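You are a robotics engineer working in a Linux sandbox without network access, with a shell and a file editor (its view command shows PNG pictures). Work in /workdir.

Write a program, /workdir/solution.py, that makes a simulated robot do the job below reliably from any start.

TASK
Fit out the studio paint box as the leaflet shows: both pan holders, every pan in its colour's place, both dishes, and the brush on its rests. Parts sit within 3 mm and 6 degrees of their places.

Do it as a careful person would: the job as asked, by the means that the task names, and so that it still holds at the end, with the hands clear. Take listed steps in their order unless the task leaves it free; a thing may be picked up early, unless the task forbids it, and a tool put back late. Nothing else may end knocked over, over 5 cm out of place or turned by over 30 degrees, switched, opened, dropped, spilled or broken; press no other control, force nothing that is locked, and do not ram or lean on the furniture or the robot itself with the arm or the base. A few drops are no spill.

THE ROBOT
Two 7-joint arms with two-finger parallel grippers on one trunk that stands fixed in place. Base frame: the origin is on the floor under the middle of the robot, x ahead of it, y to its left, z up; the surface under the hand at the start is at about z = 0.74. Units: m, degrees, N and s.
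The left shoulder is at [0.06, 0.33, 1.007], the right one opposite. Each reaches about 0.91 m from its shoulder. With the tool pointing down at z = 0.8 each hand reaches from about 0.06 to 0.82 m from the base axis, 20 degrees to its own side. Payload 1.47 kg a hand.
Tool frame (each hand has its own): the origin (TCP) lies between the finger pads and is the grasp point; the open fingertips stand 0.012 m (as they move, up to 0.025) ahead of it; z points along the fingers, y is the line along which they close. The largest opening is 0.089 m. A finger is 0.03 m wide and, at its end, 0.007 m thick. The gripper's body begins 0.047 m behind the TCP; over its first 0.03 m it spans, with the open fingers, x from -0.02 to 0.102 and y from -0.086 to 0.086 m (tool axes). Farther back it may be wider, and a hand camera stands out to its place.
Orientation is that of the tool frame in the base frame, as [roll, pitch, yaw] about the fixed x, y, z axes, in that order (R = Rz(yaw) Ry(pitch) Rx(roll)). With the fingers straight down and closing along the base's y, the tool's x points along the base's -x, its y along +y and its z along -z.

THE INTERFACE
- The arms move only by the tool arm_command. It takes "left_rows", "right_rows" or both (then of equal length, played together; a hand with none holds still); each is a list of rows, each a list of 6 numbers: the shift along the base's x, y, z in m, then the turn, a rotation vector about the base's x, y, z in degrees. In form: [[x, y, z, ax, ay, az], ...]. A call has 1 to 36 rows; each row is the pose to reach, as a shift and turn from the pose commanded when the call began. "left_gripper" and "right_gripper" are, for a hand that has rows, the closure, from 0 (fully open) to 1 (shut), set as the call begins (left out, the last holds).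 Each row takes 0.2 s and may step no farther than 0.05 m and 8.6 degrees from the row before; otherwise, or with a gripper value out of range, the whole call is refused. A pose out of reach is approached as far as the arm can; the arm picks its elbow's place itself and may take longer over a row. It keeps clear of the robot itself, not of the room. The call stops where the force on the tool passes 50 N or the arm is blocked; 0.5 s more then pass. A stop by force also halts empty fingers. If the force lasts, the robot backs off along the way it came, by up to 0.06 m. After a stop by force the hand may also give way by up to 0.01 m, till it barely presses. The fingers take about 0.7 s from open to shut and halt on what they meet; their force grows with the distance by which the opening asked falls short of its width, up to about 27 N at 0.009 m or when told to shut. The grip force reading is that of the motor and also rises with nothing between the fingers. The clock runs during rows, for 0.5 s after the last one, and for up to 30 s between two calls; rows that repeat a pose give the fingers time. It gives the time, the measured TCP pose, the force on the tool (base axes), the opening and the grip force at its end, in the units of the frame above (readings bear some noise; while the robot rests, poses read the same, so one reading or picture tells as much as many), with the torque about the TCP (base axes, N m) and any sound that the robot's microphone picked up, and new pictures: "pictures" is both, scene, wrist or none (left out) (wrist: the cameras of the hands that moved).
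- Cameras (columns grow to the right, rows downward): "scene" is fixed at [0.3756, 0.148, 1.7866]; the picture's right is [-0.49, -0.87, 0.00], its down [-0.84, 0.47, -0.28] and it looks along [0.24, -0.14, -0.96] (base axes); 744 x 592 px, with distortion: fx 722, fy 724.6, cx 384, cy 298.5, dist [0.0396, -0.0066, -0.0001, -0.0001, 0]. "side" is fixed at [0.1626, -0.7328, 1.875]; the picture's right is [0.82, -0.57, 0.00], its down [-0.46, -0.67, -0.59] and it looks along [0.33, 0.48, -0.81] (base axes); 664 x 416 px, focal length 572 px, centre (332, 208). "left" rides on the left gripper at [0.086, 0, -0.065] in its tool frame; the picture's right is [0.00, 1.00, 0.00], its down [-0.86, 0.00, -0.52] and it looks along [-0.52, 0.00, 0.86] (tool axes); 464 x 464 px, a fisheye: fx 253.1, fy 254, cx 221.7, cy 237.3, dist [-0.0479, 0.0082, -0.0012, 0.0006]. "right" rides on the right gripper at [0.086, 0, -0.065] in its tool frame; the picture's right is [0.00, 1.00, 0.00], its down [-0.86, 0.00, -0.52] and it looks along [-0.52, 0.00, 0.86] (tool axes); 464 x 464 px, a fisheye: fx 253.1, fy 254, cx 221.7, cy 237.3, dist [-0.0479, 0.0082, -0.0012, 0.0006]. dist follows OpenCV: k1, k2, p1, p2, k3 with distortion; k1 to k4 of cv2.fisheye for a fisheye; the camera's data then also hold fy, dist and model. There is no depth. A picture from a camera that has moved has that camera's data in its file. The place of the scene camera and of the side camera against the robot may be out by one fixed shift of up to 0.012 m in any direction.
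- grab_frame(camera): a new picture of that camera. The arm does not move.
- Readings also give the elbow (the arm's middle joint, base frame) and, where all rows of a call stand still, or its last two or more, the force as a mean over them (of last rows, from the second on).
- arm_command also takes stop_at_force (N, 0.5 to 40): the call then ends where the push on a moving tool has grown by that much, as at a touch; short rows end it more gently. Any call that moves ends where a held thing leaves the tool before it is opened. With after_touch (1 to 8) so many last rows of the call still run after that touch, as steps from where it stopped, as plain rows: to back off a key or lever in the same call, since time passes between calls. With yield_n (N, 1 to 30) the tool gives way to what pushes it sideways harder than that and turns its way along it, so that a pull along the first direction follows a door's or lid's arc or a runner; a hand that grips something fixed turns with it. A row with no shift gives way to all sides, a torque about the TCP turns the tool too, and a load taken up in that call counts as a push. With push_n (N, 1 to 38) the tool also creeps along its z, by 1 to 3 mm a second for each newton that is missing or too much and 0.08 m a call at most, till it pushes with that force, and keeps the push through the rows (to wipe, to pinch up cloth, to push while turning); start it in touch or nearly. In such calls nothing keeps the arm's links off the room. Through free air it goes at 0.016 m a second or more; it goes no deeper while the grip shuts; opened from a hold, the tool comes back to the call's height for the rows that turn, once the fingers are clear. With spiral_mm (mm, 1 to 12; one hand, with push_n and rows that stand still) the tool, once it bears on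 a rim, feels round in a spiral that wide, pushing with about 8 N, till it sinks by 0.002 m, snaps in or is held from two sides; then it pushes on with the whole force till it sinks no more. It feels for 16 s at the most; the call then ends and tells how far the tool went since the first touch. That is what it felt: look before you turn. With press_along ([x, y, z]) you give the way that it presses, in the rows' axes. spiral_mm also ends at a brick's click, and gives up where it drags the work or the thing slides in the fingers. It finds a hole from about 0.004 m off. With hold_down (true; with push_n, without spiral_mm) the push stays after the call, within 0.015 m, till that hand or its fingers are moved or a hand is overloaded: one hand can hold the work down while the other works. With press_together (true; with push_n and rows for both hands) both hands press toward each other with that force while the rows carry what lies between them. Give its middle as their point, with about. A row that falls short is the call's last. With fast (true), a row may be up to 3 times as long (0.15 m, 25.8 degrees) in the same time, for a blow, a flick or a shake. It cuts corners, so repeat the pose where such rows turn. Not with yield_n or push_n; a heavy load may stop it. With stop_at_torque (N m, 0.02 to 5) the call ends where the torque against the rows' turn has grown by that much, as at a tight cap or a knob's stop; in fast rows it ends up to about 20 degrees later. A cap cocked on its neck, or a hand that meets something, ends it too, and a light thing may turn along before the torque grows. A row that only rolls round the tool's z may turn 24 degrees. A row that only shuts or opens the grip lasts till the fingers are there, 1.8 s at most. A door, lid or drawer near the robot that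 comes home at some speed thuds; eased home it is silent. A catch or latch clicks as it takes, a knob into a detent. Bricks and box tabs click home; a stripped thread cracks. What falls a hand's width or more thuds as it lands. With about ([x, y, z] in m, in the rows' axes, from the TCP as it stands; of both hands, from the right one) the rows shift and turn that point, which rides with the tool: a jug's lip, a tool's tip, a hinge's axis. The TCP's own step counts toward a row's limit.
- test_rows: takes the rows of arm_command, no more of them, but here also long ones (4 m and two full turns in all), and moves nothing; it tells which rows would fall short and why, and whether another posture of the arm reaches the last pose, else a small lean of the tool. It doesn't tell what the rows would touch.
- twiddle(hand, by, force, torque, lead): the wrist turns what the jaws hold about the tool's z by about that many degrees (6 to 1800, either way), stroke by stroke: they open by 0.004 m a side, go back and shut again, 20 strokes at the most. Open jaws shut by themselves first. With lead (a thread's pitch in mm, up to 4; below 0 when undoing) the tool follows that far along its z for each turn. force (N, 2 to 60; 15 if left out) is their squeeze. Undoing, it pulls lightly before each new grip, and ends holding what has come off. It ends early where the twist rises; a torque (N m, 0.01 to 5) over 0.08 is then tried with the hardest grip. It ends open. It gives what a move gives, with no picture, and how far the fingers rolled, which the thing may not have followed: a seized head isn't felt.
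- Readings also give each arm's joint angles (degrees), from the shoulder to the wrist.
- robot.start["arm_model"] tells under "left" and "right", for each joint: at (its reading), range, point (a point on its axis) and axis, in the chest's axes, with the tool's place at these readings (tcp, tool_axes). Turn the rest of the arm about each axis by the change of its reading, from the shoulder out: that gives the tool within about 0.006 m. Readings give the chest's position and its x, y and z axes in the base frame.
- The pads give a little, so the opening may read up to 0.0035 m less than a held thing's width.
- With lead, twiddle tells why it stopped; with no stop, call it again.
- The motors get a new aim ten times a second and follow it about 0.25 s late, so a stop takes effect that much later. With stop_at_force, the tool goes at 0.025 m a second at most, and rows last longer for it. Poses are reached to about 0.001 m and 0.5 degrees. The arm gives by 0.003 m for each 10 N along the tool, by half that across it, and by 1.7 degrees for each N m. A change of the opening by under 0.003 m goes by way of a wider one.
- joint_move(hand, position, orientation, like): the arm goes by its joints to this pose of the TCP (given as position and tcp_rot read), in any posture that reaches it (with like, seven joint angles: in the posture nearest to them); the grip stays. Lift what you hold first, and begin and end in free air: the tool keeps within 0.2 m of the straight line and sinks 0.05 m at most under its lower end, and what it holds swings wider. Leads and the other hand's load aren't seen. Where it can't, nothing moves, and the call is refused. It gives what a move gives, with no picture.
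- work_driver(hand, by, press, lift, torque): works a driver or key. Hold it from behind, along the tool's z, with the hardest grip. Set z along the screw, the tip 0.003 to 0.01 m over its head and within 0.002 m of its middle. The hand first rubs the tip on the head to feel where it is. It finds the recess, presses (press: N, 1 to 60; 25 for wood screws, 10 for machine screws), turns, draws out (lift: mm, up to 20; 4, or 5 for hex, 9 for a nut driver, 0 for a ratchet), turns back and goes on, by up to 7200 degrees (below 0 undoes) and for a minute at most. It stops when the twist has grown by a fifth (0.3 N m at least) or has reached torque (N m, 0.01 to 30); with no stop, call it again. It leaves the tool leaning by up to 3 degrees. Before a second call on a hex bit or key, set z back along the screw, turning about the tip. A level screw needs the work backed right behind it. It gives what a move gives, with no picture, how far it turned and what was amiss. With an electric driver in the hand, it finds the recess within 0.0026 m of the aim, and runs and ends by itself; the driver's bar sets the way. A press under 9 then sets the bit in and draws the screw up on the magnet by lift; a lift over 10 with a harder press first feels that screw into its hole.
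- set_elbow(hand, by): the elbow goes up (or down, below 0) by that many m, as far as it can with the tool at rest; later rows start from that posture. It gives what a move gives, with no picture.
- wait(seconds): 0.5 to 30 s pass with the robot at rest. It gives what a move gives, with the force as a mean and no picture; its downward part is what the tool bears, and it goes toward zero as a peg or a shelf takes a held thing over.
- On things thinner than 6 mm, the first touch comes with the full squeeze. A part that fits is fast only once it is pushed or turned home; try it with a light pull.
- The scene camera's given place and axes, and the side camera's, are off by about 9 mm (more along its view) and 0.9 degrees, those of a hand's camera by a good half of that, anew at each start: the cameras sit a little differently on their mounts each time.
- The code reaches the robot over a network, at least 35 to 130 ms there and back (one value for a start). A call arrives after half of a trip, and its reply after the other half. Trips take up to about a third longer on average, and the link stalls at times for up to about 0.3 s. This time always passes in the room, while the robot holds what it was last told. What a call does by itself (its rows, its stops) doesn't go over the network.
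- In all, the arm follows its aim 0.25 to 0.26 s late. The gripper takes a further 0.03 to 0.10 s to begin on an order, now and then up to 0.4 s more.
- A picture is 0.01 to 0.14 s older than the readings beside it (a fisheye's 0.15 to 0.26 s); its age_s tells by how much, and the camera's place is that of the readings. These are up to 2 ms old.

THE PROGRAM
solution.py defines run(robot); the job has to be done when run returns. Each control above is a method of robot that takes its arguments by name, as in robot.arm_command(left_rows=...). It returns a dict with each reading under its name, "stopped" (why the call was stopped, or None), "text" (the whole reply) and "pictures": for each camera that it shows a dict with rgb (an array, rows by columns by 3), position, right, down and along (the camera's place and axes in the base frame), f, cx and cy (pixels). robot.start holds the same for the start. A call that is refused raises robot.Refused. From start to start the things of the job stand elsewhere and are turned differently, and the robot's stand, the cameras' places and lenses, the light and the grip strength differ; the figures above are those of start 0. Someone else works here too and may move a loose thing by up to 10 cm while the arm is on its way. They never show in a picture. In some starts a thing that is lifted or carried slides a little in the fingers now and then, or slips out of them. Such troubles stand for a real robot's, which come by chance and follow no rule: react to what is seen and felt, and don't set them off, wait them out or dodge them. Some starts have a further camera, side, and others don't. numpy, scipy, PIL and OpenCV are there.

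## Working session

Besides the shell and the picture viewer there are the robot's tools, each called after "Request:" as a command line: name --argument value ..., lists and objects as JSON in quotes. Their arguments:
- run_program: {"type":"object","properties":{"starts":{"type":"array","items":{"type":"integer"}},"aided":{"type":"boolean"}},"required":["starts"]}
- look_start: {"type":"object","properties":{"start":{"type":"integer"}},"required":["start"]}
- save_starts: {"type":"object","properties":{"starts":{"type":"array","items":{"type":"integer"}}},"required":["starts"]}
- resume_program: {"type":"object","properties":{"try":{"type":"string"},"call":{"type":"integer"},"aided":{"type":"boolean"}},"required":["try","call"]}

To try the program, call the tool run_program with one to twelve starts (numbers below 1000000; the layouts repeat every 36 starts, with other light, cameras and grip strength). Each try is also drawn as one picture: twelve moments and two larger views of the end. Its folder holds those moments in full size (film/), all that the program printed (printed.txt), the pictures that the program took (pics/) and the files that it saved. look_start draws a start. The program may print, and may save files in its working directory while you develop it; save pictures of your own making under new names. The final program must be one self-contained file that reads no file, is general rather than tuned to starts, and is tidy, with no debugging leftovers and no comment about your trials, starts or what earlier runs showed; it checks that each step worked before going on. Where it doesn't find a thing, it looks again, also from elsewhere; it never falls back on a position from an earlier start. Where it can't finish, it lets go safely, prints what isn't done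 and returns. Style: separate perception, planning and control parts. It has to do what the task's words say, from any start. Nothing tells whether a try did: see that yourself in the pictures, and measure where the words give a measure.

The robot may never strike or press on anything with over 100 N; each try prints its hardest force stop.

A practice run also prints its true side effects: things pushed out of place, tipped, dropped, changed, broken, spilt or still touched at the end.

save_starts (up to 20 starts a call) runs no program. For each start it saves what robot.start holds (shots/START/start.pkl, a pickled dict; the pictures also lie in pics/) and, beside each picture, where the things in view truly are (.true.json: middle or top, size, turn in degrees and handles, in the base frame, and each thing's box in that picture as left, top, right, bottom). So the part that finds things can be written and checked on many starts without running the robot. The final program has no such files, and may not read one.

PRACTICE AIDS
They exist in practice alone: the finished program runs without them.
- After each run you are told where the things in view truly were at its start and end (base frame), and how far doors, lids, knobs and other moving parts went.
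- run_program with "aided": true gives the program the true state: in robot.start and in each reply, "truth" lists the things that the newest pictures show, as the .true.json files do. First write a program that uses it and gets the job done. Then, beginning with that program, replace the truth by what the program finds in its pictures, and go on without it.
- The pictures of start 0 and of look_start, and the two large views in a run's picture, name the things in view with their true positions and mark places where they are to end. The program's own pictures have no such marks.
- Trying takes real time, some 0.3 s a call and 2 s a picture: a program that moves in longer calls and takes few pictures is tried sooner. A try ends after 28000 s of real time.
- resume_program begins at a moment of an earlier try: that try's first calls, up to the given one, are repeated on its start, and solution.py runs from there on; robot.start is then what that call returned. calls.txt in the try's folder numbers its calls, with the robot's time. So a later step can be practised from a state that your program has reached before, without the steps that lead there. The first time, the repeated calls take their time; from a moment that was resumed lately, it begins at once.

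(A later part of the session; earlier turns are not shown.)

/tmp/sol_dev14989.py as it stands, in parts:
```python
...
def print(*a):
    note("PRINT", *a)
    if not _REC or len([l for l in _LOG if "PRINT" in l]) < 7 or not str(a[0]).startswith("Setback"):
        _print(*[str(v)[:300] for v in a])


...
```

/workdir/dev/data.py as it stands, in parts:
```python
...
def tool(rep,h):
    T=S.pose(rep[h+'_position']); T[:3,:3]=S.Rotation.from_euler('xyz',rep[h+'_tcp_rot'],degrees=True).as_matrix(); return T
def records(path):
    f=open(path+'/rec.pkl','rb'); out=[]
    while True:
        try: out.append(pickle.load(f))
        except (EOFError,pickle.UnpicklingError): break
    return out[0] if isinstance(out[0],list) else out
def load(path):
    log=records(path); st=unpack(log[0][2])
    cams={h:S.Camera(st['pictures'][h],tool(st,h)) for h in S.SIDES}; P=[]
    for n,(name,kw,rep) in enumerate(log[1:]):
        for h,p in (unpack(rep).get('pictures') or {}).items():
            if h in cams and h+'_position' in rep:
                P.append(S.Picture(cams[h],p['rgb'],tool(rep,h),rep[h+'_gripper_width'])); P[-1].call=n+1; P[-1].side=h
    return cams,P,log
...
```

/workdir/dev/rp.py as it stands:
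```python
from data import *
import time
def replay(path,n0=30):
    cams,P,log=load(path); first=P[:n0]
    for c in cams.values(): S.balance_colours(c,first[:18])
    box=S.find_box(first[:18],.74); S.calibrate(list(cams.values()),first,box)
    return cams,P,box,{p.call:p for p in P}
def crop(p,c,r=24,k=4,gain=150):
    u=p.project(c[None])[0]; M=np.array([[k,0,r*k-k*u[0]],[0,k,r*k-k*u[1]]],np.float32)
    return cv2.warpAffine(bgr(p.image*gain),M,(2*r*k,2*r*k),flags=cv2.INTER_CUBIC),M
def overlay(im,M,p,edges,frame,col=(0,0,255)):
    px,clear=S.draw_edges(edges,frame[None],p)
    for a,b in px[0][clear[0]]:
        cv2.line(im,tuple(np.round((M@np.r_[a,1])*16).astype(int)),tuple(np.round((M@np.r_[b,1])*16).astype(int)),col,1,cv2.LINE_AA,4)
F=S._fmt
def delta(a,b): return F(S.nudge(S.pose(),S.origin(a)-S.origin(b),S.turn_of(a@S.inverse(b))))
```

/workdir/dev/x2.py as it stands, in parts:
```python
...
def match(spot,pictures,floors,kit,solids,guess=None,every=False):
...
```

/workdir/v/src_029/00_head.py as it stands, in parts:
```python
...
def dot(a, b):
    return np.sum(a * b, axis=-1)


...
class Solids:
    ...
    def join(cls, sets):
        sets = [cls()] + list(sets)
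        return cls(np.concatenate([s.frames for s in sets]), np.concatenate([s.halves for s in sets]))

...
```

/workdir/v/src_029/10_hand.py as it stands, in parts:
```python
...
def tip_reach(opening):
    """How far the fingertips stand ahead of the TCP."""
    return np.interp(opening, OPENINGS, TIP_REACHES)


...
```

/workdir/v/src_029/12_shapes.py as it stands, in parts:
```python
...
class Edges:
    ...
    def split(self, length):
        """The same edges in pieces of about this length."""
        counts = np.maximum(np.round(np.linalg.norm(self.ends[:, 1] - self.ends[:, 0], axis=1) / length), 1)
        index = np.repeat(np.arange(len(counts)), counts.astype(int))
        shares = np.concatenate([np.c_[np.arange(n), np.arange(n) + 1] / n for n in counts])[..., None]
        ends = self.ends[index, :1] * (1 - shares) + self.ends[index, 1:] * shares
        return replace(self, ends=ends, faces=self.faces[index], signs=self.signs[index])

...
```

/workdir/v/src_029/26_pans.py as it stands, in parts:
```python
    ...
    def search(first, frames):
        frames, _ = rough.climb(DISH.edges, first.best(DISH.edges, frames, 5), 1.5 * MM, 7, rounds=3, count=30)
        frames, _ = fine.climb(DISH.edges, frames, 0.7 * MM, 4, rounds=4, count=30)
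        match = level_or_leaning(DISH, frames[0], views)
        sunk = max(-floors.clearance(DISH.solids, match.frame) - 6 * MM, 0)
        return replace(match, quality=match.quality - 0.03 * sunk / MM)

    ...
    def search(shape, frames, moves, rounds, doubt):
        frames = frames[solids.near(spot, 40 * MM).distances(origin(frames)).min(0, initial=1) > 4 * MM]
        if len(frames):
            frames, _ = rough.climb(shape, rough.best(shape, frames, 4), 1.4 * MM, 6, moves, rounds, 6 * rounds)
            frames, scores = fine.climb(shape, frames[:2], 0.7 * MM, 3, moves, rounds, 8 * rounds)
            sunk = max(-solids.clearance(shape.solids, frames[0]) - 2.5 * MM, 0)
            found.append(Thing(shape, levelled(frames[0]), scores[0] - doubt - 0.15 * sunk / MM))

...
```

```bash
cd /workdir; (cd dev; python snap.py 029_start86 /workdir/v/src_029 > /workdir/v/snap.log 2>&1 &) ; grep -v "^   \(half pan [0-9]\|dish\|brush\|- <mat\|- <leaf\|- <cradle\|- <box\)" runs/029_start86/log.txt | cut -c1-190 | head -150
```

```text
35 box box [-0.0 -0.0 0.0|0.0 0.0 -0.0] 0.99
35 paint 0.60 1.01
35 paint 0.82 1.52
35 paint 1.34 1.11
35 paint 0.76 1.11
35 paint 0.86 0.75
35 paint 0.12 0.96
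35 paint 1.20 1.42
35 paint 1.04 1.42
35 paint 0.52 1.04
35 paint 0.29 0.96
35 paint 0.91 1.25
35 paint 0.87 1.13
35 paint 0.41 0.96
35 paint 1.24 1.10
35 paint 0.92 1.27
35 paint 0.60 1.40
35 paint 0.12 0.84
35 paint 0.67 1.10
35 paint 0.18 1.01
35 paint 0.05 1.05
35 paint 0.04 1.06
35 paint 0.03 0.92
35 paint 0.74 0.96
35 paint 0.02 1.11
35 paint 0.08 1.02
35 paint 0.18 0.99
35 paint 0.17 1.00
35 paint 0.30 1.00
35 paint 0.06 1.02
35 paint 0.11 1.04
35 paint 0.38 1.00
35 paint 0.20 0.99
35 scene 
   full pan holder <full pan holder 728.1,212.4,761.9 y90 l0 q0.65>
   half pan holder <half pan holder 790.1,212.5,761.9 y90 l0 q0.67>
   full pan 6 <full pan 479.1,299.4,743.4 y8 l0 q0.95>
   full pan 4 <full pan 860.3,216.3,743.4 y80 l0 q0.93>
   full pan 3 <full pan 542.6,382.3,743.4 y156 l0 q0.88>
   full pan 7 <full pan 427.0,102.0,743.4 y11 l0 q0.78>
   full pan 1 <full pan 732.2,369.0,743.4 y85 l0 q0.76>
   full pan 5 <full pan 685.0,237.2,752.4 y132 l0 q0.71>
   full pan 2 <full pan 760.6,175.0,752.4 y17 l0 q0.53>
   missing [] clutter 180
38 again <full pan holder 728.1,212.4,761.9 y90 l0 q0.65> <full pan holder 727.9,212.6,762.5 y90 l0 q0.74>
38 carry left <full pan holder 727.9,212.6,762.5 y90 l0 q0.74> -> full pan holder w38/52 lean0 cost0.16 tip[0. 0. 0.]
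39 track full pan holder [-0.0 -0.6 0.0|0.0 0.0 -0.1] 0.86
41 held [-0.6 -0.0 0.4|0.0 0.1 0.0] 38.10
42 track box [0.5 0.0 0.0|0.0 0.0 0.5] 0.89
44 insert [0.0 -0.2 -4.9|0.2 -0.0 -0.0]
45 scrub [-0.6 -0.2 -3.6|-0.3 -0.0 0.1]
46 scrub [-0.5 -0.5 -1.2|-0.0 0.0 -0.1]
51 proud full pan holder 0.93 0.19 [0.0 -0.0 0.7|0.4 -0.1 0.0]
51 confirm full pan holder True 3 [-0.2 0.8 0.0|0.0 0.0 -0.1] 0.70
54 again <half pan holder 790.1,212.5,761.9 y90 l0 q0.67> <half pan holder 790.0,212.3,762.0 y90 l0 q0.74>
54 carry left <half pan holder 790.0,212.3,762.0 y90 l0 q0.74> -> aside[370.0 -30.0 743.6|0.0 0.0 11.3] w27/42 lean8 cost2.30 tip[ 0.  -0.  -2.5]
55 track half pan holder [-0.3 0.1 0.0|0.0 0.0 -0.1] 0.82
57 held [-0.2 0.0 -0.4|0.0 0.2 0.0] 27.80
65 again <half pan holder 369.8,-30.2,744.9 y11 l0 q0.74> <half pan holder 369.8,-30.7,742.8 y11 l0 q0.71>
65 carry right <half pan holder 369.8,-30.7,742.8 y11 l0 q0.71> -> half pan holder w27/41 lean0 cost0.16 tip[-0. -0.  0.]
68 track half pan holder [0.0 0.0 0.0|0.0 0.0 0.0] 0.00
68 PRINT Setback: the half pan holder is not where it was seen.
89 box box [-0.1 0.8 0.0|0.0 0.0 0.2] 0.88
89 confirm full pan holder True 5 [-0.2 -0.2 0.0|0.0 0.0 -0.1] 0.90
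89 paint 1.33 1.47
89 paint 0.89 1.26
89 paint 0.29 0.97
89 paint 0.62 1.44
89 paint 0.89 1.50
89 paint 0.57 1.00
89 paint 1.27 1.08
89 paint 1.07 1.36
89 paint 0.68 1.32
89 paint 1.43 1.18
89 paint 0.92 1.24
89 paint 0.83 1.13
89 paint 0.19 1.00
89 paint 0.17 0.88
89 paint 0.67 1.10
89 paint 0.40 0.97
89 paint 0.19 1.00
89 paint 0.18 1.02
89 paint 0.08 1.01
89 paint 0.12 1.01
89 paint 0.19 0.97
89 paint 0.19 1.00
89 paint 0.19 0.99
89 paint 0.90 1.07
89 paint 0.08 1.00
89 paint 0.51 0.97
89 paint 0.74 0.98
89 paint 0.45 1.00
89 paint 0.38 1.05
89 paint 0.02 1.14
89 paint 0.14 1.00
89 paint 0.48 0.98
89 paint 0.45 0.98
89 paint 0.19 0.97
89 scene 
   half pan holder <half pan holder 322.0,-87.7,742.9 y11 l0 q0.46>
   full pan 6 <full pan 479.1,299.6,743.4 y8 l0 q0.93>
   full pan 3 <full pan 542.9,382.5,743.4 y156 l0 q0.91>
   full pan 4 <full pan 860.3,216.4,743.4 y81 l0 q0.91>
   full pan 7 <full pan 427.5,101.7,743.4 y10 l0 q0.82>
   full pan 1 <full pan 733.2,370.1,743.4 y86 l0 q0.78>
   full pan 5 <full pan 684.5,236.5,752.4 y133 l0 q0.78>
   full pan 2 <full pan 760.8,174.5,752.4 y17 l0 q0.68>
   missing [] clutter 185
92 again <half pan holder 322.0,-87.7,742.9 y11 l0 q0.46> <half pan holder 322.1,-87.4,743.0 y11 l0 q0.64>
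92 carry right <half pan holder 322.1,-87.4,743.0 y11 l0 q0.64> -> half pan holder w27/41 lean0 cost0.19 tip[-0. -0.  0.]
93 track half pan holder [-0.5 0.3 0.0|0.0 0.0 0.0] 0.73
95 held [0.4 0.0 -0.2|0.0 -0.1 -0.0] 26.80
96 track box [0.1 -0.3 0.0|0.0 0.0 -0.1] 0.93
98 insert [0.4 0.3 -4.8|0.1 0.0 -0.2]
99 scrub [-0.4 0.2 -4.8|-0.1 -0.0 0.2]
100 scrub [0.8 0.0 -3.5|-0.2 0.5 0.0]
101 scrub [0.2 0.3 -3.6|0.0 0.2 -0.1]
102 track box [-0.2 -0.3 0.0|0.0 0.0 0.1] 0.91
104 insert [0.6 -0.5 -3.9|-0.0 0.2 0.2]
105 scrub [-0.4 0.1 -3.6|-0.2 0.3 -0.0]
106 scrub [-0.0 0.1 -3.7|-0.1 0.1 -0.0]
107 scrub [-0.2 0.3 -4.0|-0.1 -0.1 -0.0]
115 again <half pan holder 339.8,-29.6,743.6 y12 l0 q0.64> <half pan holder 339.8,-29.7,742.9 y12 l0 q0.65>
115 carry right <half pan holder 339.8,-29.7,742.9 y12 l0 q0.65> -> half pan holder w27/41 lean0 cost0.16 tip[-0. -0.  0.]
116 track half pan holder [-0.1 0.1 0.0|0.0 0.0 -0.0] 0.80
118 held [-0.5 -0.0 0.3|-0.0 -0.1 0.0] 26.90
119 track box [-0.1 0.1 0.0|0.0 0.0 0.0] 0.93
121 insert [1.5 0.3 -2.5|0.0 0.4 -0.1]
122 scrub [0.1 -0.1 -2.4|-0.2 0.2 0.3]
123 scrub [0.6 0.1 -2.5|-0.0 0.0 0.2]
124 scrub [0.1 0.2 -2.1|-0.2 0.1 0.1]
125 track box [-0.3 0.1 0.0|0.0 0.0 -0.1] 0.90
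127 insert [1.0 0.4 -5.3|-0.2 -0.2 -0.1]
128 scrub [0.2 -0.0 -2.2|-0.0 0.2 0.1]
129 scrub [-0.4 0.5 -1.9|0.1 0.2 -0.1]
130 scrub [0.0 0.5 -2.0|0.2 0.1 -0.1]
138 again <half pan holder 340.6,-28.9,744.0 y11 l0 q0.65> <half pan holder 340.9,-29.4,743.0 y11 l0 q0.64>
138 carry right <half pan holder 340.9,-29.4,743.0 y11 l0 q0.64> -> half pan holder w27/41 lean0 cost0.16 tip[-0. -0.  0.]
139 track half pan holder [-0.3 0.4 0.0|0.0 0.0 -0.0] 0.80
141 held [0.5 0.0 0.4|0.0 0.0 -0.0] 27.20
142 track box [-0.1 -0.0 0.0|0.0 0.0 0.1] 0.91
144 insert [-0.2 -0.7 -4.7|0.2 0.0 -0.1]
145 scrub [-0.2 0.3 -3.1|-0.1 0.5 0.0]
146 scrub [-0.2 -0.1 -3.0|-0.2 0.1 0.1]
147 scrub [0.1 0.0 -2.5|-0.2 0.1 0.1]
148 track box [-0.4 -0.4 0.0|0.0 0.0 0.1] 0.93
150 insert [1.1 -0.2 -2.6|-0.0 0.0 -0.1]
151 scrub [-0.0 0.0 -2.3|-0.0 0.2 0.1]
152 scrub [0.1 0.1 -2.3|-0.1 0.1 0.0]
153 scrub [0.6 0.1 -2.4|-0.0 0.1 0.0]
```

View /workdir/runs/029_start86/film.png

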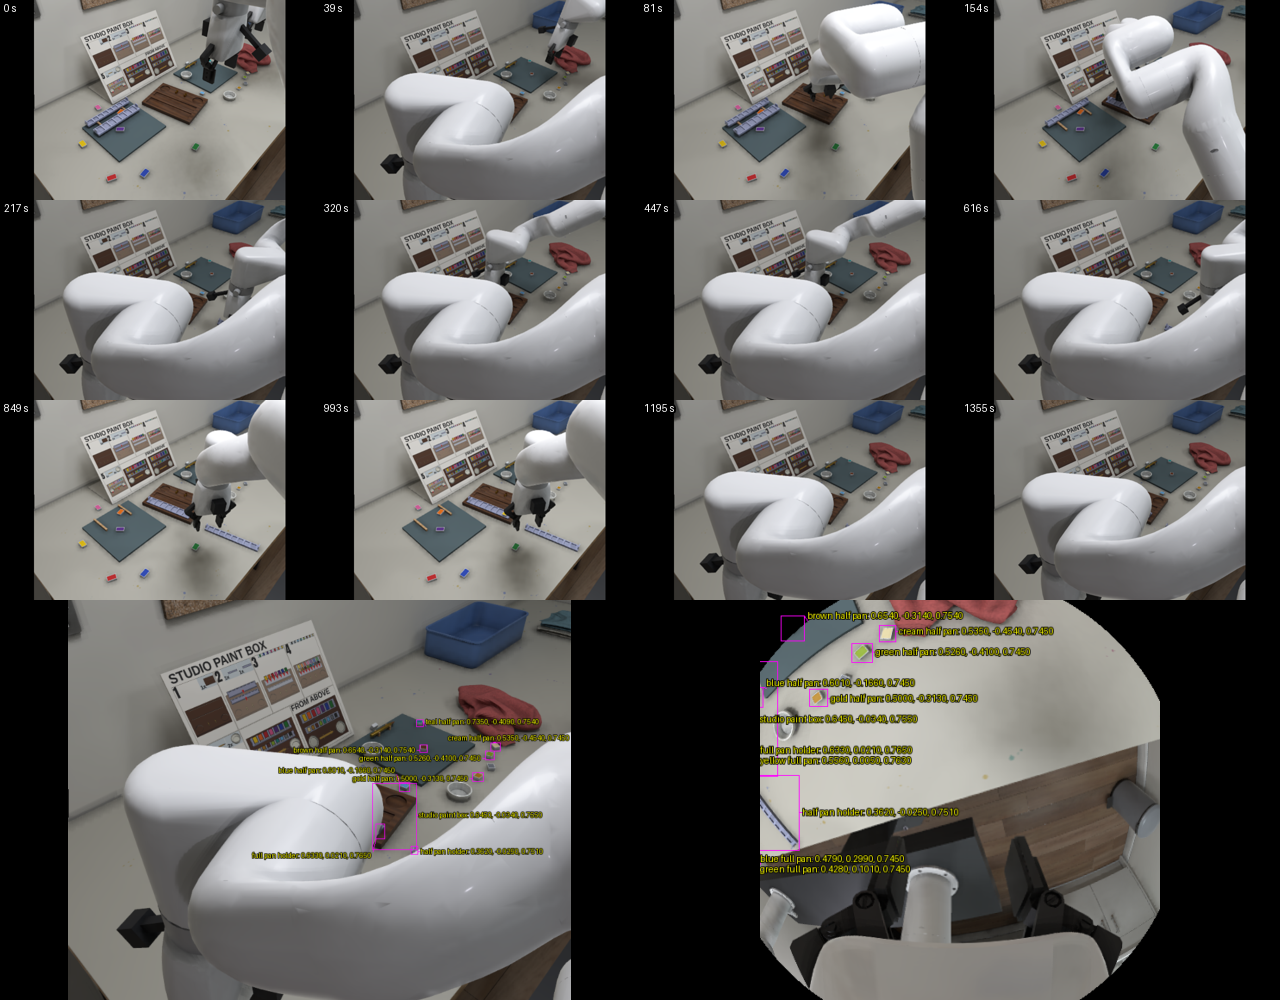

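```bash
cd /workdir && grep -v "^   \(half pan [0-9]\|dish\|brush\|- <mat\|- <leaf\|- <cradle\|- <box\|full pan [0-9]\)\| paint " runs/029_start86/log.txt | cut -c1-170 | sed -n '78,220p' | grep -v "track\|held"; grep "<box\|<mat" runs/029_start86/log.txt | head -3
```

```text
169 scrub [-0.5 -0.1 -2.9|0.1 0.2 0.2]
170 scrub [-0.3 0.3 -2.4|-0.2 -0.0 0.1]
173 insert [0.9 -1.1 -4.8|0.2 -0.3 0.1]
174 scrub [-0.1 0.2 -3.0|0.1 0.3 -0.1]
175 scrub [-0.3 0.6 -2.1|-0.1 0.2 -0.0]
176 scrub [-0.8 0.6 -2.1|-0.1 0.1 -0.0]
184 again <half pan holder 340.6,-29.7,744.1 y12 l0 q0.64> <half pan holder 339.1,-30.1,742.4 y12 l0 q0.65>
184 carry right <half pan holder 339.1,-30.1,742.4 y12 l0 q0.65> -> half pan holder w27/41 lean0 cost0.16 tip[-0. -0.  0.]
190 insert [0.5 -0.4 -3.8|0.0 -0.1 -0.2]
191 scrub [-0.0 -0.0 -3.5|-0.0 0.1 0.2]
192 scrub [-0.1 -0.0 -3.6|-0.0 0.1 0.2]
193 scrub [0.5 0.4 -3.3|-0.2 0.3 0.0]
196 insert [-0.1 -0.6 -4.0|0.0 0.0 -0.3]
197 scrub [-0.2 -0.3 -3.6|-0.0 0.1 0.2]
198 scrub [0.3 0.0 -2.9|-0.0 0.3 0.0]
199 scrub [0.6 0.1 -3.2|0.1 0.1 0.0]
207 again <half pan holder 340.2,-28.8,742.4 y12 l0 q0.65> <half pan holder 340.0,-28.2,742.9 y12 l0 q0.64>
207 carry right <half pan holder 340.0,-28.2,742.9 y12 l0 q0.64> -> half pan holder w27/41 lean0 cost0.16 tip[-0. -0.  0.]
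213 insert [0.1 -0.3 -4.5|0.2 -0.0 0.1]
214 scrub [0.1 0.2 -3.7|-0.2 0.5 0.1]
215 scrub [0.4 0.7 -3.6|0.0 0.4 -0.0]
216 scrub [0.9 0.8 -3.5|0.0 0.4 -0.0]
219 insert [0.9 -0.1 -3.8|0.0 0.3 -0.2]
220 scrub [0.4 -0.0 -3.8|-0.1 0.2 0.1]
221 scrub [0.2 0.0 -3.7|-0.2 0.1 0.1]
222 scrub [0.4 0.1 -3.3|-0.0 0.3 0.1]
230 again <half pan holder 340.2,-30.7,743.0 y12 l1 q0.64> <half pan holder 340.1,-30.3,742.9 y12 l0 q0.64>
230 carry right <half pan holder 340.1,-30.3,742.9 y12 l0 q0.64> -> half pan holder w27/41 lean0 cost0.16 tip[-0. -0.  0.]
236 insert [-0.6 0.4 -3.7|-0.0 0.2 0.1]
237 scrub [-0.1 0.2 -3.8|-0.2 -0.0 0.1]
238 scrub [-0.5 0.3 -3.4|-0.2 0.2 0.1]
239 scrub [-0.3 0.5 -3.5|-0.2 0.1 -0.0]
242 insert [0.0 0.3 -3.4|-0.0 0.1 0.0]
243 scrub [-0.8 0.2 -3.3|-0.1 0.1 0.1]
244 scrub [-0.3 0.3 -2.9|0.0 0.3 -0.1]
245 scrub [0.6 0.4 -3.4|0.1 -0.0 0.0]
253 again <half pan holder 340.8,-29.7,743.8 y12 l0 q0.64> <half pan holder 340.7,-30.0,743.0 y12 l0 q0.64>
253 carry right <half pan holder 340.7,-30.0,743.0 y12 l0 q0.64> -> half pan holder w27/41 lean0 cost0.16 tip[-0. -0.  0.]
259 insert [1.0 -0.3 -4.1|-0.1 0.4 0.0]
260 scrub [-0.4 0.7 -4.8|-0.0 -0.0 0.3]
261 scrub [-0.7 0.3 -3.9|0.1 0.2 0.0]
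262 scrub [0.6 0.5 -4.1|-0.1 0.1 -0.1]
265 insert [-0.0 -0.9 -4.8|0.1 -0.2 -0.0]
266 scrub [0.3 -0.1 -3.6|0.1 0.3 0.1]
267 scrub [-0.3 0.5 -3.6|0.1 0.3 0.1]
268 scrub [-0.3 0.4 -3.7|-0.2 0.1 0.2]
276 again <half pan holder 339.3,-30.2,743.3 y12 l0 q0.64> <half pan holder 339.7,-30.1,743.3 y12 l0 q0.64>
295 box box [0.3 -0.6 0.0|0.0 0.0 0.1] 0.87
295 confirm full pan holder True 5 [0.1 -0.1 0.0|0.0 0.0 -0.2] 0.92
295 scene 
   half pan holder <half pan holder 362.1,-25.8,741.9 y12 l0 q0.54>
   missing [] clutter 189
295 carry left <full pan 732.4,369.2,743.4 y84 l0 q0.79> -> full pan 1 w30/44 lean0 cost0.10 tip[0. 0. 0.]
301 insert [-0.4 -0.2 -0.1|0.0 0.1 0.1]
303 tint full pan 1 [0.12 0.19 0.28 0.33 0.46 0.6  0.35]
303 confirm full pan 1 True 1 [0.2 0.3 0.0|0.0 0.0 -0.7] 0.90
303 carry left <full pan 761.0,174.4,752.4 y17 l0 q0.69> -> full pan 2 w30/44 lean6 cost0.25 tip[-3.  -0.   1.5]
305 PRINT Setback: the hand met something on its way down to the full pan.
326 box box [0.3 0.1 0.0|0.0 0.0 0.0] 0.89
326 confirm full pan holder True 5 [0.0 -0.0 0.0|0.0 0.0 -0.2] 0.94
326 tint full pan 1 [0.02 0.18 0.3  0.3  0.44 0.58 0.33]
326 confirm full pan 1 True 4 [0.5 1.0 0.0|0.0 0.0 -0.2] 0.78
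326 scene 
   half pan holder <half pan holder 362.7,-25.7,743.2 y12 l0 q0.52>
   missing [] clutter 186
326 carry left <full pan 760.9,174.5,752.4 y18 l0 q0.71> -> full pan 2 w30/44 lean6 cost1.38 tip[-12.  -0.   0.]
329 PRINT Setback: the hand met something on its way down to the full pan.
350 box box [-0.1 -0.1 0.0|0.0 0.0 0.0] 0.87
350 confirm full pan holder True 5 [0.1 -0.2 0.0|0.0 0.0 -0.2] 0.89
350 tint full pan 1 [0.03 0.19 0.31 0.3  0.44 0.58 0.32]
350 confirm full pan 1 True 4 [0.4 -0.1 0.0|0.0 0.0 0.4] 0.76
350 scene 
   half pan holder <half pan holder 362.6,-25.1,743.2 y12 l0 q0.54>
   missing [] clutter 187
350 carry left <full pan 760.7,174.4,752.4 y17 l0 q0.71> -> full pan 2 w30/44 lean0 cost2.49 tip[12. -0.  0.]
353 PRINT Setback: the hand met something on its way down to the full pan.
374 box box [-0.1 0.1 0.0|0.0 0.0 -0.0] 0.88
374 confirm full pan holder True 5 [0.1 -0.2 0.0|0.0 0.0 -0.1] 0.86
374 tint full pan 1 [0.02 0.19 0.31 0.31 0.44 0.58 0.33]
374 confirm full pan 1 True 4 [0.6 1.3 0.0|0.0 0.0 -0.2] 0.73
374 scene 
   half pan holder <half pan holder 362.5,-25.4,742.8 y12 l0 q0.54>
   missing [] clutter 184
374 carry left <full pan 760.9,174.1,752.4 y17 l0 q0.69> -> full pan 2 w30/44 lean6 cost3.75 tip[-12.  -0.   0.]
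377 PRINT Setback: the hand met something on its way down to the full pan.
398 box box [0.0 -0.1 0.0|0.0 0.0 0.0] 0.88
398 confirm full pan holder True 5 [0.1 -0.2 0.0|0.0 0.0 -0.2] 0.89
398 tint full pan 1 [0.03 0.19 0.31 0.31 0.44 0.58 0.33]
398 confirm full pan 1 True 4 [0.4 -0.4 0.0|0.0 0.0 0.3] 0.76
398 scene 
   half pan holder <half pan holder 362.3,-25.4,742.8 y12 l0 q0.55>
   missing [] clutter 187
398 carry left <full pan 762.0,174.4,752.4 y16 l0 q0.68> -> full pan 2 w30/44 lean0 cost4.95 tip[12. -0.  0.]
401 PRINT Setback: the hand met something on its way down to the full pan.
422 box box [-0.0 0.4 0.0|0.0 0.0 0.1] 0.89
422 confirm full pan holder True 5 [0.2 -0.2 0.0|0.0 0.0 -0.2] 0.81
422 tint full pan 1 [0.02 0.18 0.29 0.3  0.44 0.57 0.33]
422 confirm full pan 1 True 4 [0.4 -0.1 0.0|0.0 0.0 -0.1] 0.78
422 scene 
   half pan holder <half pan holder 362.0,-25.5,742.4 y12 l0 q0.54>
   missing [] clutter 185
422 carry left <full pan 761.7,174.2,752.4 y17 l0 q0.71> -> full pan 2 w30/44 lean6 cost5.92 tip[-12.  -0.   0.]
425 PRINT Setback: the hand met something on its way down to the full pan.
446 box box [0.3 -0.3 0.0|0.0 0.0 -0.0] 0.88
446 confirm full pan holder True 5 [0.1 -0.1 0.0|0.0 0.0 -0.2] 0.91
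446 tint full pan 1 [0.03 0.19 0.3  0.3  0.44 0.57 0.32]
446 confirm full pan 1 True 5 [0.8 1.1 0.0|0.0 0.0 -0.3] 0.74
446 scene 
   half pan holder <half pan holder 362.4,-25.4,742.6 y12 l0 q0.54>
   missing [] clutter 188
446 carry left <full pan 762.1,174.6,752.4 y18 l0 q0.68> -> full pan 2 w30/44 lean0 cost6.96 tip[ 9. -0.  0.]
449 PRINT Setback: the hand met something on its way down to the full pan.
451 PRINT Not done: half pan holder, full pan 2, full pan 3, full pan 4, full pan 5, full pan 6, full pan 7, half pan 1, half pan 2, half pan 3, half pan 4, half pan 5, h
   - <mat 690.3,212.7,742.9 y90 l0 q0.73>
   - <mat 690.6,-312.0,742.9 y90 l0 q0.79>
   - <box 646.2,-32.5,756.4 y11 l0 q0.94>
```

```bash
cd /workdir && python - <<'E'
import glob,re,numpy as np
# final heights of insertions that were confirmed, by shape, against the box height that was fitted
rows=[]
for d in sorted(glob.glob('runs/02[2359]_*')):
    try: L=open(d+'/log.txt').read().split('\n')
    except: continue
    bz=[float(m.group(1)) for l in L if (m:=re.search(r'- <box [-\d.]+,[-\d.]+,([\d.]+)',l))]
    cur=None; out=[]
    for l in L:
        if ' carry ' in l:
            cur=dict(side=l.split()[2],what=re.search(r'<([a-z ]+) ',l).group(1),h=[],src=float(re.search(r'<[a-z ]+ [-\d.]+,[-\d.]+,([\d.]+)',l).group(1)),tip=l.split('tip')[-1]); out.append(cur)
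        elif cur and (m:=re.match(r'\d+ (insert|scrub) \[(\S+) (\S+) (\S+)\|',l)): cur['h'].append(-float(m.group(4)))
    s=' '.join('%s%s@%.0f:%s'%(c['side'][0],c['what'][0],c['src'],','.join('%.1f'%v for v in c['h'])) for c in out if 'holder' in c['what'] and c['h'])[:110]
    pan=[c['h'][-1] for c in out if c['what'] in('full pan','half pan') and c['h']]
    print(d[5:],bz[0],s,'| pans %.1f max %.1f'%(np.median(pan),max(pan)))
E
```

```text
022_start41 756.6 lf@763:5.1,1.7 lh@762:5.0,1.1 | pans 0.3 max 2.5
022_start42 757.3 lf@762:4.2,1.3 lh@762:0.5 | pans 0.1 max 0.3
022_start43 757.0 lf@762:4.3,1.3 lh@743:3.7,0.2 | pans 0.1 max 1.1
022_start44 756.9 lf@763:4.7,1.3 lh@763:4.2,0.4 | pans 0.8 max 2.8
022_start45 757.1 lf@762:3.4,0.7 lh@762:3.6,1.6 | pans 0.1 max 1.4
022_start46 757.0 lf@762:4.3,1.9,1.9,1.9 lh@763:3.9,1.1 | pans 0.0 max 1.4
022_start47 757.0 rf@743:1.0 rh@743:4.0,-0.1 | pans 0.1 max 1.8
022_start48 757.2 lf@763:4.3,0.7 lh@763:5.1,4.8,1.7 | pans 0.0 max 2.0
022_start49 757.6 lf@762:1.4 rf@760:2.1,0.6 rh@744:4.8,0.5 | pans 0.1 max 0.9
022_start50 757.0 lf@762:2.4,1.0 rh@744:4.5,0.6 | pans 0.2 max 0.9
023_start51 757.4 lf@762:3.8,1.9 lh@762:3.5,0.5 | pans 0.0 max 1.6
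023_start52 757.3 rf@744:0.8 rh@744:4.5,0.7 | pans 0.0 max 0.9
023_start53 756.6 lf@762:4.8,1.4 lh@762:4.3,1.3 | pans 0.5 max 3.3
023_start54 757.1 lf@763:4.8,1.7 lh@744:4.6,0.8 | pans 0.5 max 2.9
023_start55 757.0 lf@762:4.2,0.4 lh@763:4.5,0.6 | pans 0.1 max 1.0
023_start56 757.2 lf@762:0.5 lh@762:4.2,0.8 | pans 0.0 max 0.4
023_start57 756.9 lf@761:4.0,1.4 lh@762:1.6 | pans 0.3 max 1.5
023_start58 757.5 lf@762:4.0,0.8 lh@763:1.5 | pans 0.1 max 1.2
023_start59 757.2 lf@763:4.3,1.6 lh@763:4.6,0.6 | pans 0.1 max 2.7
023_start60 756.5 lf@762:4.6,1.5 lh@763:5.3,1.4 | pans 0.8 max 2.4
025_start102 757.1 lf@762:1.2 lh@762:0.3 | pans 0.2 max 1.1
025_start103 757.4 lf@763:4.3,0.9 lh@763:0.6 | pans 0.1 max 1.0
025_start104 756.6 lf@762:1.6 lh@762:4.6,0.8 | pans 0.3 max 2.0
025_start105 757.2 lf@762:4.1,1.1 lh@762:6.1,3.3,3.0,2.8,7.0,3.4,2.9,2.8 lh@761:4.1,1.0 | pans 0.0 max 1.4
025_start107 756.9 lf@762:1.6 lh@762:4.2,0.9 | pans 0.1 max 0.6
025_start63 757.0 lf@763:4.6,1.2 lh@762:0.5 | pans 0.0 max 1.8
025_start64 756.9 lf@762:4.0,0.7 lh@763:2.7,1.6 | pans 0.3 max 1.8
025_start76 757.5 lf@763:4.1,0.9 lh@744:4.2,0.5 | pans 0.1 max 1.9
025_start77 756.4 lf@762:4.3,1.8 lh@762:1.7 | pans 0.4 max 1.8
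029_start78 756.9 lf@763:4.1,2.0,2.1,2.0,2.8,1.6 lh@762:1.7 | pans 0.3 max 7.0
029_start79 756.7 lf@762:4.6,2.7,1.1 lh@743:1.5 | pans 0.5 max 1.2
029_start80 757.1 lf@762:1.5 lh@763:4.7,0.7 | pans 0.2 max 2.9
029_start81 756.7 lf@762:4.2,1.4 lh@762:2.5,0.6 | pans 0.3 max 0.9
029_start82 757.0 lf@763:4.7,4.4,1.0 lh@763:1.1 | pans 0.2 max 1.9
029_start83 756.9 rf@743:4.2,2.7,1.1 rh@743:3.6,1.0 | pans 0.4 max 1.4
029_start84 757.0 lf@762:3.9,0.4 lh@762:1.2 | pans 0.1 max 1.6
029_start85 756.9 lf@763:4.8,1.1 rh@744:3.5,1.6 | pans 0.1 max 0.6
029_start86 756.4 lf@762:4.9,3.6,1.2 rh@743:4.8,4.8,3.5,3.6,3.9,3.6,3.7,4.0 rh@743:2.5,2.4,2.5,2.1,5.3,2.2,1.9,2.0 rh@743:4.7,3. | pans 0.1 max 0.1
029_start87 756.9 lf@762:4.0,1.3 lh@762:4.1,0.0 | pans 0.3 max 1.6
```

```bash
cd /workdir && cat v/snap.log; python - <<'E'
import json
j=json.load(open('shots/14/pics/000_left.true.json')) if __import__('os').path.exists('shots/14/pics/000_left.true.json') else None
print(str(j)[:900])
E
ls shots/14 shots/14/pics; cd dev; python - <<'E'
from bench import *
R=records('/workdir/runs/029_start86')
for n in range(115,131):
    a,b,c=R[n]
    print(n,np.round(np.array(c['right_position'])*1000,1),c['right_tcp_rot'],'w',c['right_gripper_width'],c['right_ft_force'],c['right_moment'],(c.get('stopped') or '')[:16])
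E
```

```text
{'time_s': 0.0, 'things': [{'name': 'studio paint box', 'centre': [0.646, -0.033, 0.755], 'size': [0.232, 0.168, 0.03], 'yaw': 11.0, 'tilt': 0, 'foot_top_z': [0.74, 0.77], 'box': [104, 231, 217, 333]}, {'name': 'full pan holder', 'centre': [0.728, 0.212, 0.77], 'size': [0.2, 0.038, 0.022], 'yaw': -90.0, 'tilt': 0, 'foot_top_z': [0.759, 0.781], 'box': [234, 308, 325, 329]}, {'name': 'yellow full pan', 'centre': [0.732, 0.369, 0.745], 'size': [0.019, 0.03, 0.01], 'yaw': -95.0, 'tilt': 0, 'foot_top_z': [0.74, 0.75]}, {'name': 'orange full pan', 'centre': [0.759, 0.174, 0.754], 'size': [0.019, 0.03, 0.01], 'yaw': -163.0, 'tilt': 0, 'foot_top_z': [0.749, 0.759], 'box': [255, 326, 268, 331]}, {'name': 'red full pan', 'centre': [0.542, 0.382, 0.745], 'size': [0.019, 0.03, 0.01], 'yaw': 156.0, 'tilt': 0, 'foot_top_z': [0.74, 0.75], 'box': [362, 235, 376, 249]}, {'name': 'pink full pan', 'centre'
shots/14:
pics
start.pkl

shots/14/pics:
000_left.json
000_left.png
000_left.true.json
000_right.json
000_right.png
000_right.true.json
000_scene.json
000_scene.png
000_scene.true.json
000_side.json
000_side.png
000_side.true.json
115 [371.3 -37.4 828.8] [179.9, 8.9, 157.1] w 0.062 [-0.3, -0.5, 0.7] [-0.01, -0.01, 0.01] 
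116 [339.2 -30.3 811.3] [-180.0, 0.3, 11.7] w 0.0407 [0.7, 0.4, 0.4] [-0.01, 0.03, -0.02] 
117 [340.6 -29.5 768.6] [-180.0, 0.3, 11.7] w 0.0407 [-0.8, -0.2, 0.5] [0.0, -0.01, -0.02] 
118 [340.3 -29.9 768.4] [-179.7, -0.1, 11.7] w 0.0269 [0.1, 0.3, 0.3] [0.01, 0.02, -0.01] 
119 [644.1 -27.  824.5] [179.8, -0.5, 11.6] w 0.0269 [-0.1, -0.4, -1.2] [-0.02, 0.0, 0.0] 
120 [645.  -27.4 790.2] [-179.7, -0.2, 11.6] w 0.0269 [-0.8, -0.4, 0.1] [-0.01, 0.0, 0.01] 
121 [647.4 -27.2 784.4] [180.0, -0.5, 11.7] w 0.0269 [0.2, -0.1, 1.8] [0.01, -0.06, 0.01] stopped in row 6
122 [646.  -27.  784.3] [179.8, -0.3, 11.3] w 0.0269 [-1.6, 0.4, 1.4] [0.06, -0.23, 0.01] 
123 [646.5 -27.1 784.4] [-180.0, -0.1, 11.4] w 0.0269 [-1.6, -0.1, 2.8] [0.09, -0.26, 0.03] 
124 [646.  -27.3 784. ] [179.8, -0.2, 11.5] w 0.0269 [-0.1, -0.6, 2.8] [0.05, -0.14, 0.02] 
125 [645.6 -26.6 824.1] [179.8, 0.1, 11.5] w 0.0269 [0.7, 0.2, -1.0] [0.02, -0.02, -0.02] 
126 [645.7 -26.8 789.9] [179.8, 0.1, 11.5] w 0.0269 [-0.2, 0.5, 0.5] [-0.01, 0.01, -0.01] 
127 [646.6 -27.3 787.2] [179.8, 0.1, 11.5] w 0.0269 [-0.1, -0.2, 0.4] [-0.02, 0.05, 0.0] stopped in row 3
128 [645.8 -27.  784.1] [180.0, -0.3, 11.3] w 0.0269 [0.1, 0.3, 1.8] [0.0, 0.02, -0.02] 
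129 [645.3 -27.6 783.8] [-179.9, -0.3, 11.5] w 0.0269 [-0.9, 0.0, 2.9] [0.01, 0.03, 0.08] 
130 [645.7 -27.6 783.9] [-179.8, -0.2, 11.5] w 0.0269 [-0.4, -0.4, 0.1] [0.0, -0.1, 0.01] 
```

```bash
cd /workdir/dev && cat > t73.py <<'E'
# holder insertions: rise of the TCP between grip and end against the true rise (table -> slot 14, strips -> slot -5)
from bench import *
import re
for d in sorted(sum([glob.glob('/workdir/runs/'+p) for p in sys.argv[1:]],[])):
    if not os.path.exists(d+'/rec.pkl'): continue
    L=open(d+'/log.txt').read().split('\n'); R=records(d); cur=None; out=[]
    for l in L:
        if ' carry ' in l:
            cur=dict(side=l.split()[2],what=re.search(r'<([a-z ]+) ',l).group(1),h=[],src=float(re.search(r'<[a-z ]+ [-\d.]+,[-\d.]+,([\d.]+)',l).group(1))); out.append(cur)
        elif cur and (m:=re.match(r'(\d+) held',l)): cur['grip']=int(m.group(1))
        elif cur and (m:=re.match(r'(\d+) (insert|scrub) \[(\S+) (\S+) (\S+)\|',l)): cur['h'].append((int(m.group(1)),-float(m.group(5))))
    for c in out:
        if 'holder' in c['what'] and c['h']:
            s=c['side']; z=lambda n:R[n][2][s+'_position'][2]*1000; nominal=14 if c['src']<750 else -5; g=z(c['grip']); bottom=740 if c['src']<750 else 759
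            def mom(n):
                r=R[n][2]; ax=tool(r,s)[:3,1]; return '%+.2f/%.1f'%(np.dot(r[s+'_moment'],ax),r[s+'_ft_force'][2])
            w=R[c['grip']][2][s+'_gripper_width']
            print(d[14:].replace('_start','_'),s[0]+c['what'][0],'tip %.1f'%(g-S.tip_reach(w)*1000-bottom),'| '.join('%.1f (%.1f) %s'%(z(n)-g-nominal,h,mom(n)) for n,h in c['h'][-4:] if len(c['h'])>2 or n==c['h'][-1][0]))
E
python t73.py '029_*' '025_*' '023_*' | cut -c1-170
```

```text
023_51 lf tip 3.4 2.1 (1.9) -0.00/-0.3
023_51 lh tip 3.4 0.8 (0.5) -0.03/-0.7
023_52 rf tip 3.8 0.1 (0.8) +0.02/1.1
023_52 rh tip 5.2 0.3 (0.7) -0.01/2.5
023_53 lf tip 3.5 0.5 (1.4) +0.01/3.0
023_53 lh tip 3.0 0.7 (1.3) -0.00/3.1
023_54 lf tip 3.2 1.1 (1.7) +0.01/1.7
023_54 lh tip 3.5 0.2 (0.8) +0.00/2.8
023_55 lf tip 5.2 -0.1 (0.4) -0.04/2.4
023_55 lh tip 4.1 -0.1 (0.6) +0.07/1.4
023_56 lf tip 3.4 0.6 (0.5) -0.01/0.4
023_56 lh tip 3.4 0.6 (0.8) +0.03/1.9
023_57 lf tip 1.8 2.2 (1.4) +0.01/2.5
023_57 lh tip 3.0 1.2 (1.6) +0.02/0.1
023_58 lf tip 3.0 0.9 (0.8) -0.03/3.0
023_58 lh tip 3.7 1.3 (1.5) +0.01/-0.3
023_59 lf tip 3.1 1.0 (1.6) -0.03/1.7
023_59 lh tip 3.7 0.0 (0.6) +0.04/2.2
023_60 lf tip 3.3 0.7 (1.5) -0.08/2.5
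023_60 lh tip 3.7 0.2 (1.4) -0.02/2.6
025_102 lf tip 3.4 0.9 (1.2) +0.02/0.6
025_102 lh tip 3.8 0.3 (0.3) -0.02/-0.1
025_103 lf tip 3.6 0.6 (0.9) -0.01/2.8
025_103 lh tip 3.6 0.3 (0.6) -0.04/0.5
025_104 lf tip 2.8 1.4 (1.6) +0.01/1.0
025_104 lh tip 4.3 0.1 (0.8) -0.04/2.6
025_105 lf tip 3.2 0.8 (1.1) -0.02/1.7
025_105 lh tip 2.8 6.6 (7.0) -0.07/-0.3| 3.0 (3.4) -0.11/1.9| 2.5 (2.9) -0.19/2.6| 2.4 (2.8) -0.12/0.5
025_105 lh tip 1.8 2.0 (1.0) -0.04/1.5
025_107 lf tip 2.9 1.4 (1.6) -0.02/-0.6
025_107 lh tip 3.5 0.5 (0.9) -0.04/3.0
025_63 lf tip 3.7 0.5 (1.2) +0.00/0.9
025_63 lh tip 3.8 0.0 (0.5) +0.01/0.6
025_64 lf tip 3.4 0.5 (0.7) -0.04/2.7
025_64 lh tip 3.6 0.8 (1.6) +0.21/2.0
025_76 lf tip 3.6 0.6 (0.9) +0.02/1.7
025_76 lh tip 3.5 0.4 (0.5) -0.04/2.4
025_77 lf tip 2.9 1.3 (1.8) +0.04/1.8
025_77 lh tip 2.9 0.9 (1.7) -0.02/0.5
029_78 lf tip 3.3 1.3 (2.1) +0.01/3.2| 1.2 (2.0) -0.02/0.9| 2.0 (2.8) -0.03/-0.1| 0.8 (1.6) -0.03/3.6
029_78 lh tip 2.6 1.2 (1.7) -0.02/-0.1
029_79 lf tip 3.1 4.2 (4.6) +0.05/1.3| 2.3 (2.7) -0.01/0.2| 0.7 (1.1) +0.03/2.5
029_79 lh tip 3.1 1.0 (1.5) -0.01/-0.6
029_80 lf tip 3.0 1.1 (1.5) -0.03/0.3
029_80 lh tip 4.5 0.2 (0.7) -0.05/4.2
029_81 lf tip 2.8 1.2 (1.4) -0.04/1.7
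029_81 lh tip 4.0 0.0 (0.6) +0.01/2.9
029_82 lf tip 3.6 4.1 (4.7) -0.03/-0.3| 3.8 (4.4) -0.05/3.1| 0.4 (1.0) -0.05/2.4
029_82 lh tip 3.9 -0.1 (1.1) -0.05/-0.2
029_83 rf tip 3.4 4.0 (4.2) +0.04/1.3| 2.5 (2.7) +0.02/-0.5| 0.9 (1.1) +0.02/4.1
029_83 rh tip 3.4 0.6 (1.0) -0.04/2.1
029_84 lf tip 3.5 0.5 (0.4) -0.00/3.1
029_84 lh tip 2.3 1.4 (1.2) -0.00/-0.4
029_85 lf tip 3.8 0.3 (1.1) -0.02/0.5
029_85 rh tip 4.5 0.1 (1.6) +0.17/1.6
029_86 lf tip 3.9 3.8 (4.9) +0.03/0.3| 2.5 (3.6) -0.00/-0.6| 0.1 (1.2) +0.03/1.9
029_86 rh tip 2.8 3.3 (3.9) +0.03/-0.4| 3.0 (3.6) +0.21/2.1| 3.1 (3.7) +0.26/3.3| 3.4 (4.0) +0.14/2.2
029_86 rh tip 3.3 4.8 (5.3) -0.05/0.4| 1.7 (2.2) -0.02/1.8| 1.4 (1.9) -0.03/2.9| 1.5 (2.0) +0.10/0.1
029_86 rh tip 3.5 1.9 (2.6) +0.09/-0.1| 1.6 (2.3) -0.01/2.4| 1.6 (2.3) +0.24/3.3| 1.7 (2.4) +0.29/1.9
029_86 rh tip 3.8 4.1 (4.8) +0.03/0.5| 2.3 (3.0) +0.23/2.1| 1.5 (2.1) +0.20/3.4| 1.5 (2.1) -0.05/2.9
029_86 rh tip 1.9 3.9 (4.0) -0.02/-0.2| 3.5 (3.6) +0.09/1.4| 2.8 (2.9) +0.26/2.3| 3.1 (3.2) +0.13/1.8
029_86 rh tip 2.8 3.3 (3.8) +0.01/0.4| 3.3 (3.8) +0.19/1.6| 3.2 (3.7) +0.22/2.8| 2.8 (3.3) +0.24/2.7
029_86 rh tip 2.4 2.9 (3.4) -0.01/-0.3| 2.8 (3.3) +0.11/0.3| 2.4 (2.9) +0.18/1.8| 2.9 (3.4) +0.31/2.9
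029_86 rh tip 2.4 4.2 (4.8) -0.06/0.3| 3.0 (3.6) +0.21/2.2| 3.0 (3.6) +0.21/0.5| 3.1 (3.7) +0.30/3.8
029_87 lf tip 3.0 1.0 (1.3) +0.02/2.4
029_87 lh tip 4.4 -0.3 (0.0) +0.01/1.9
```

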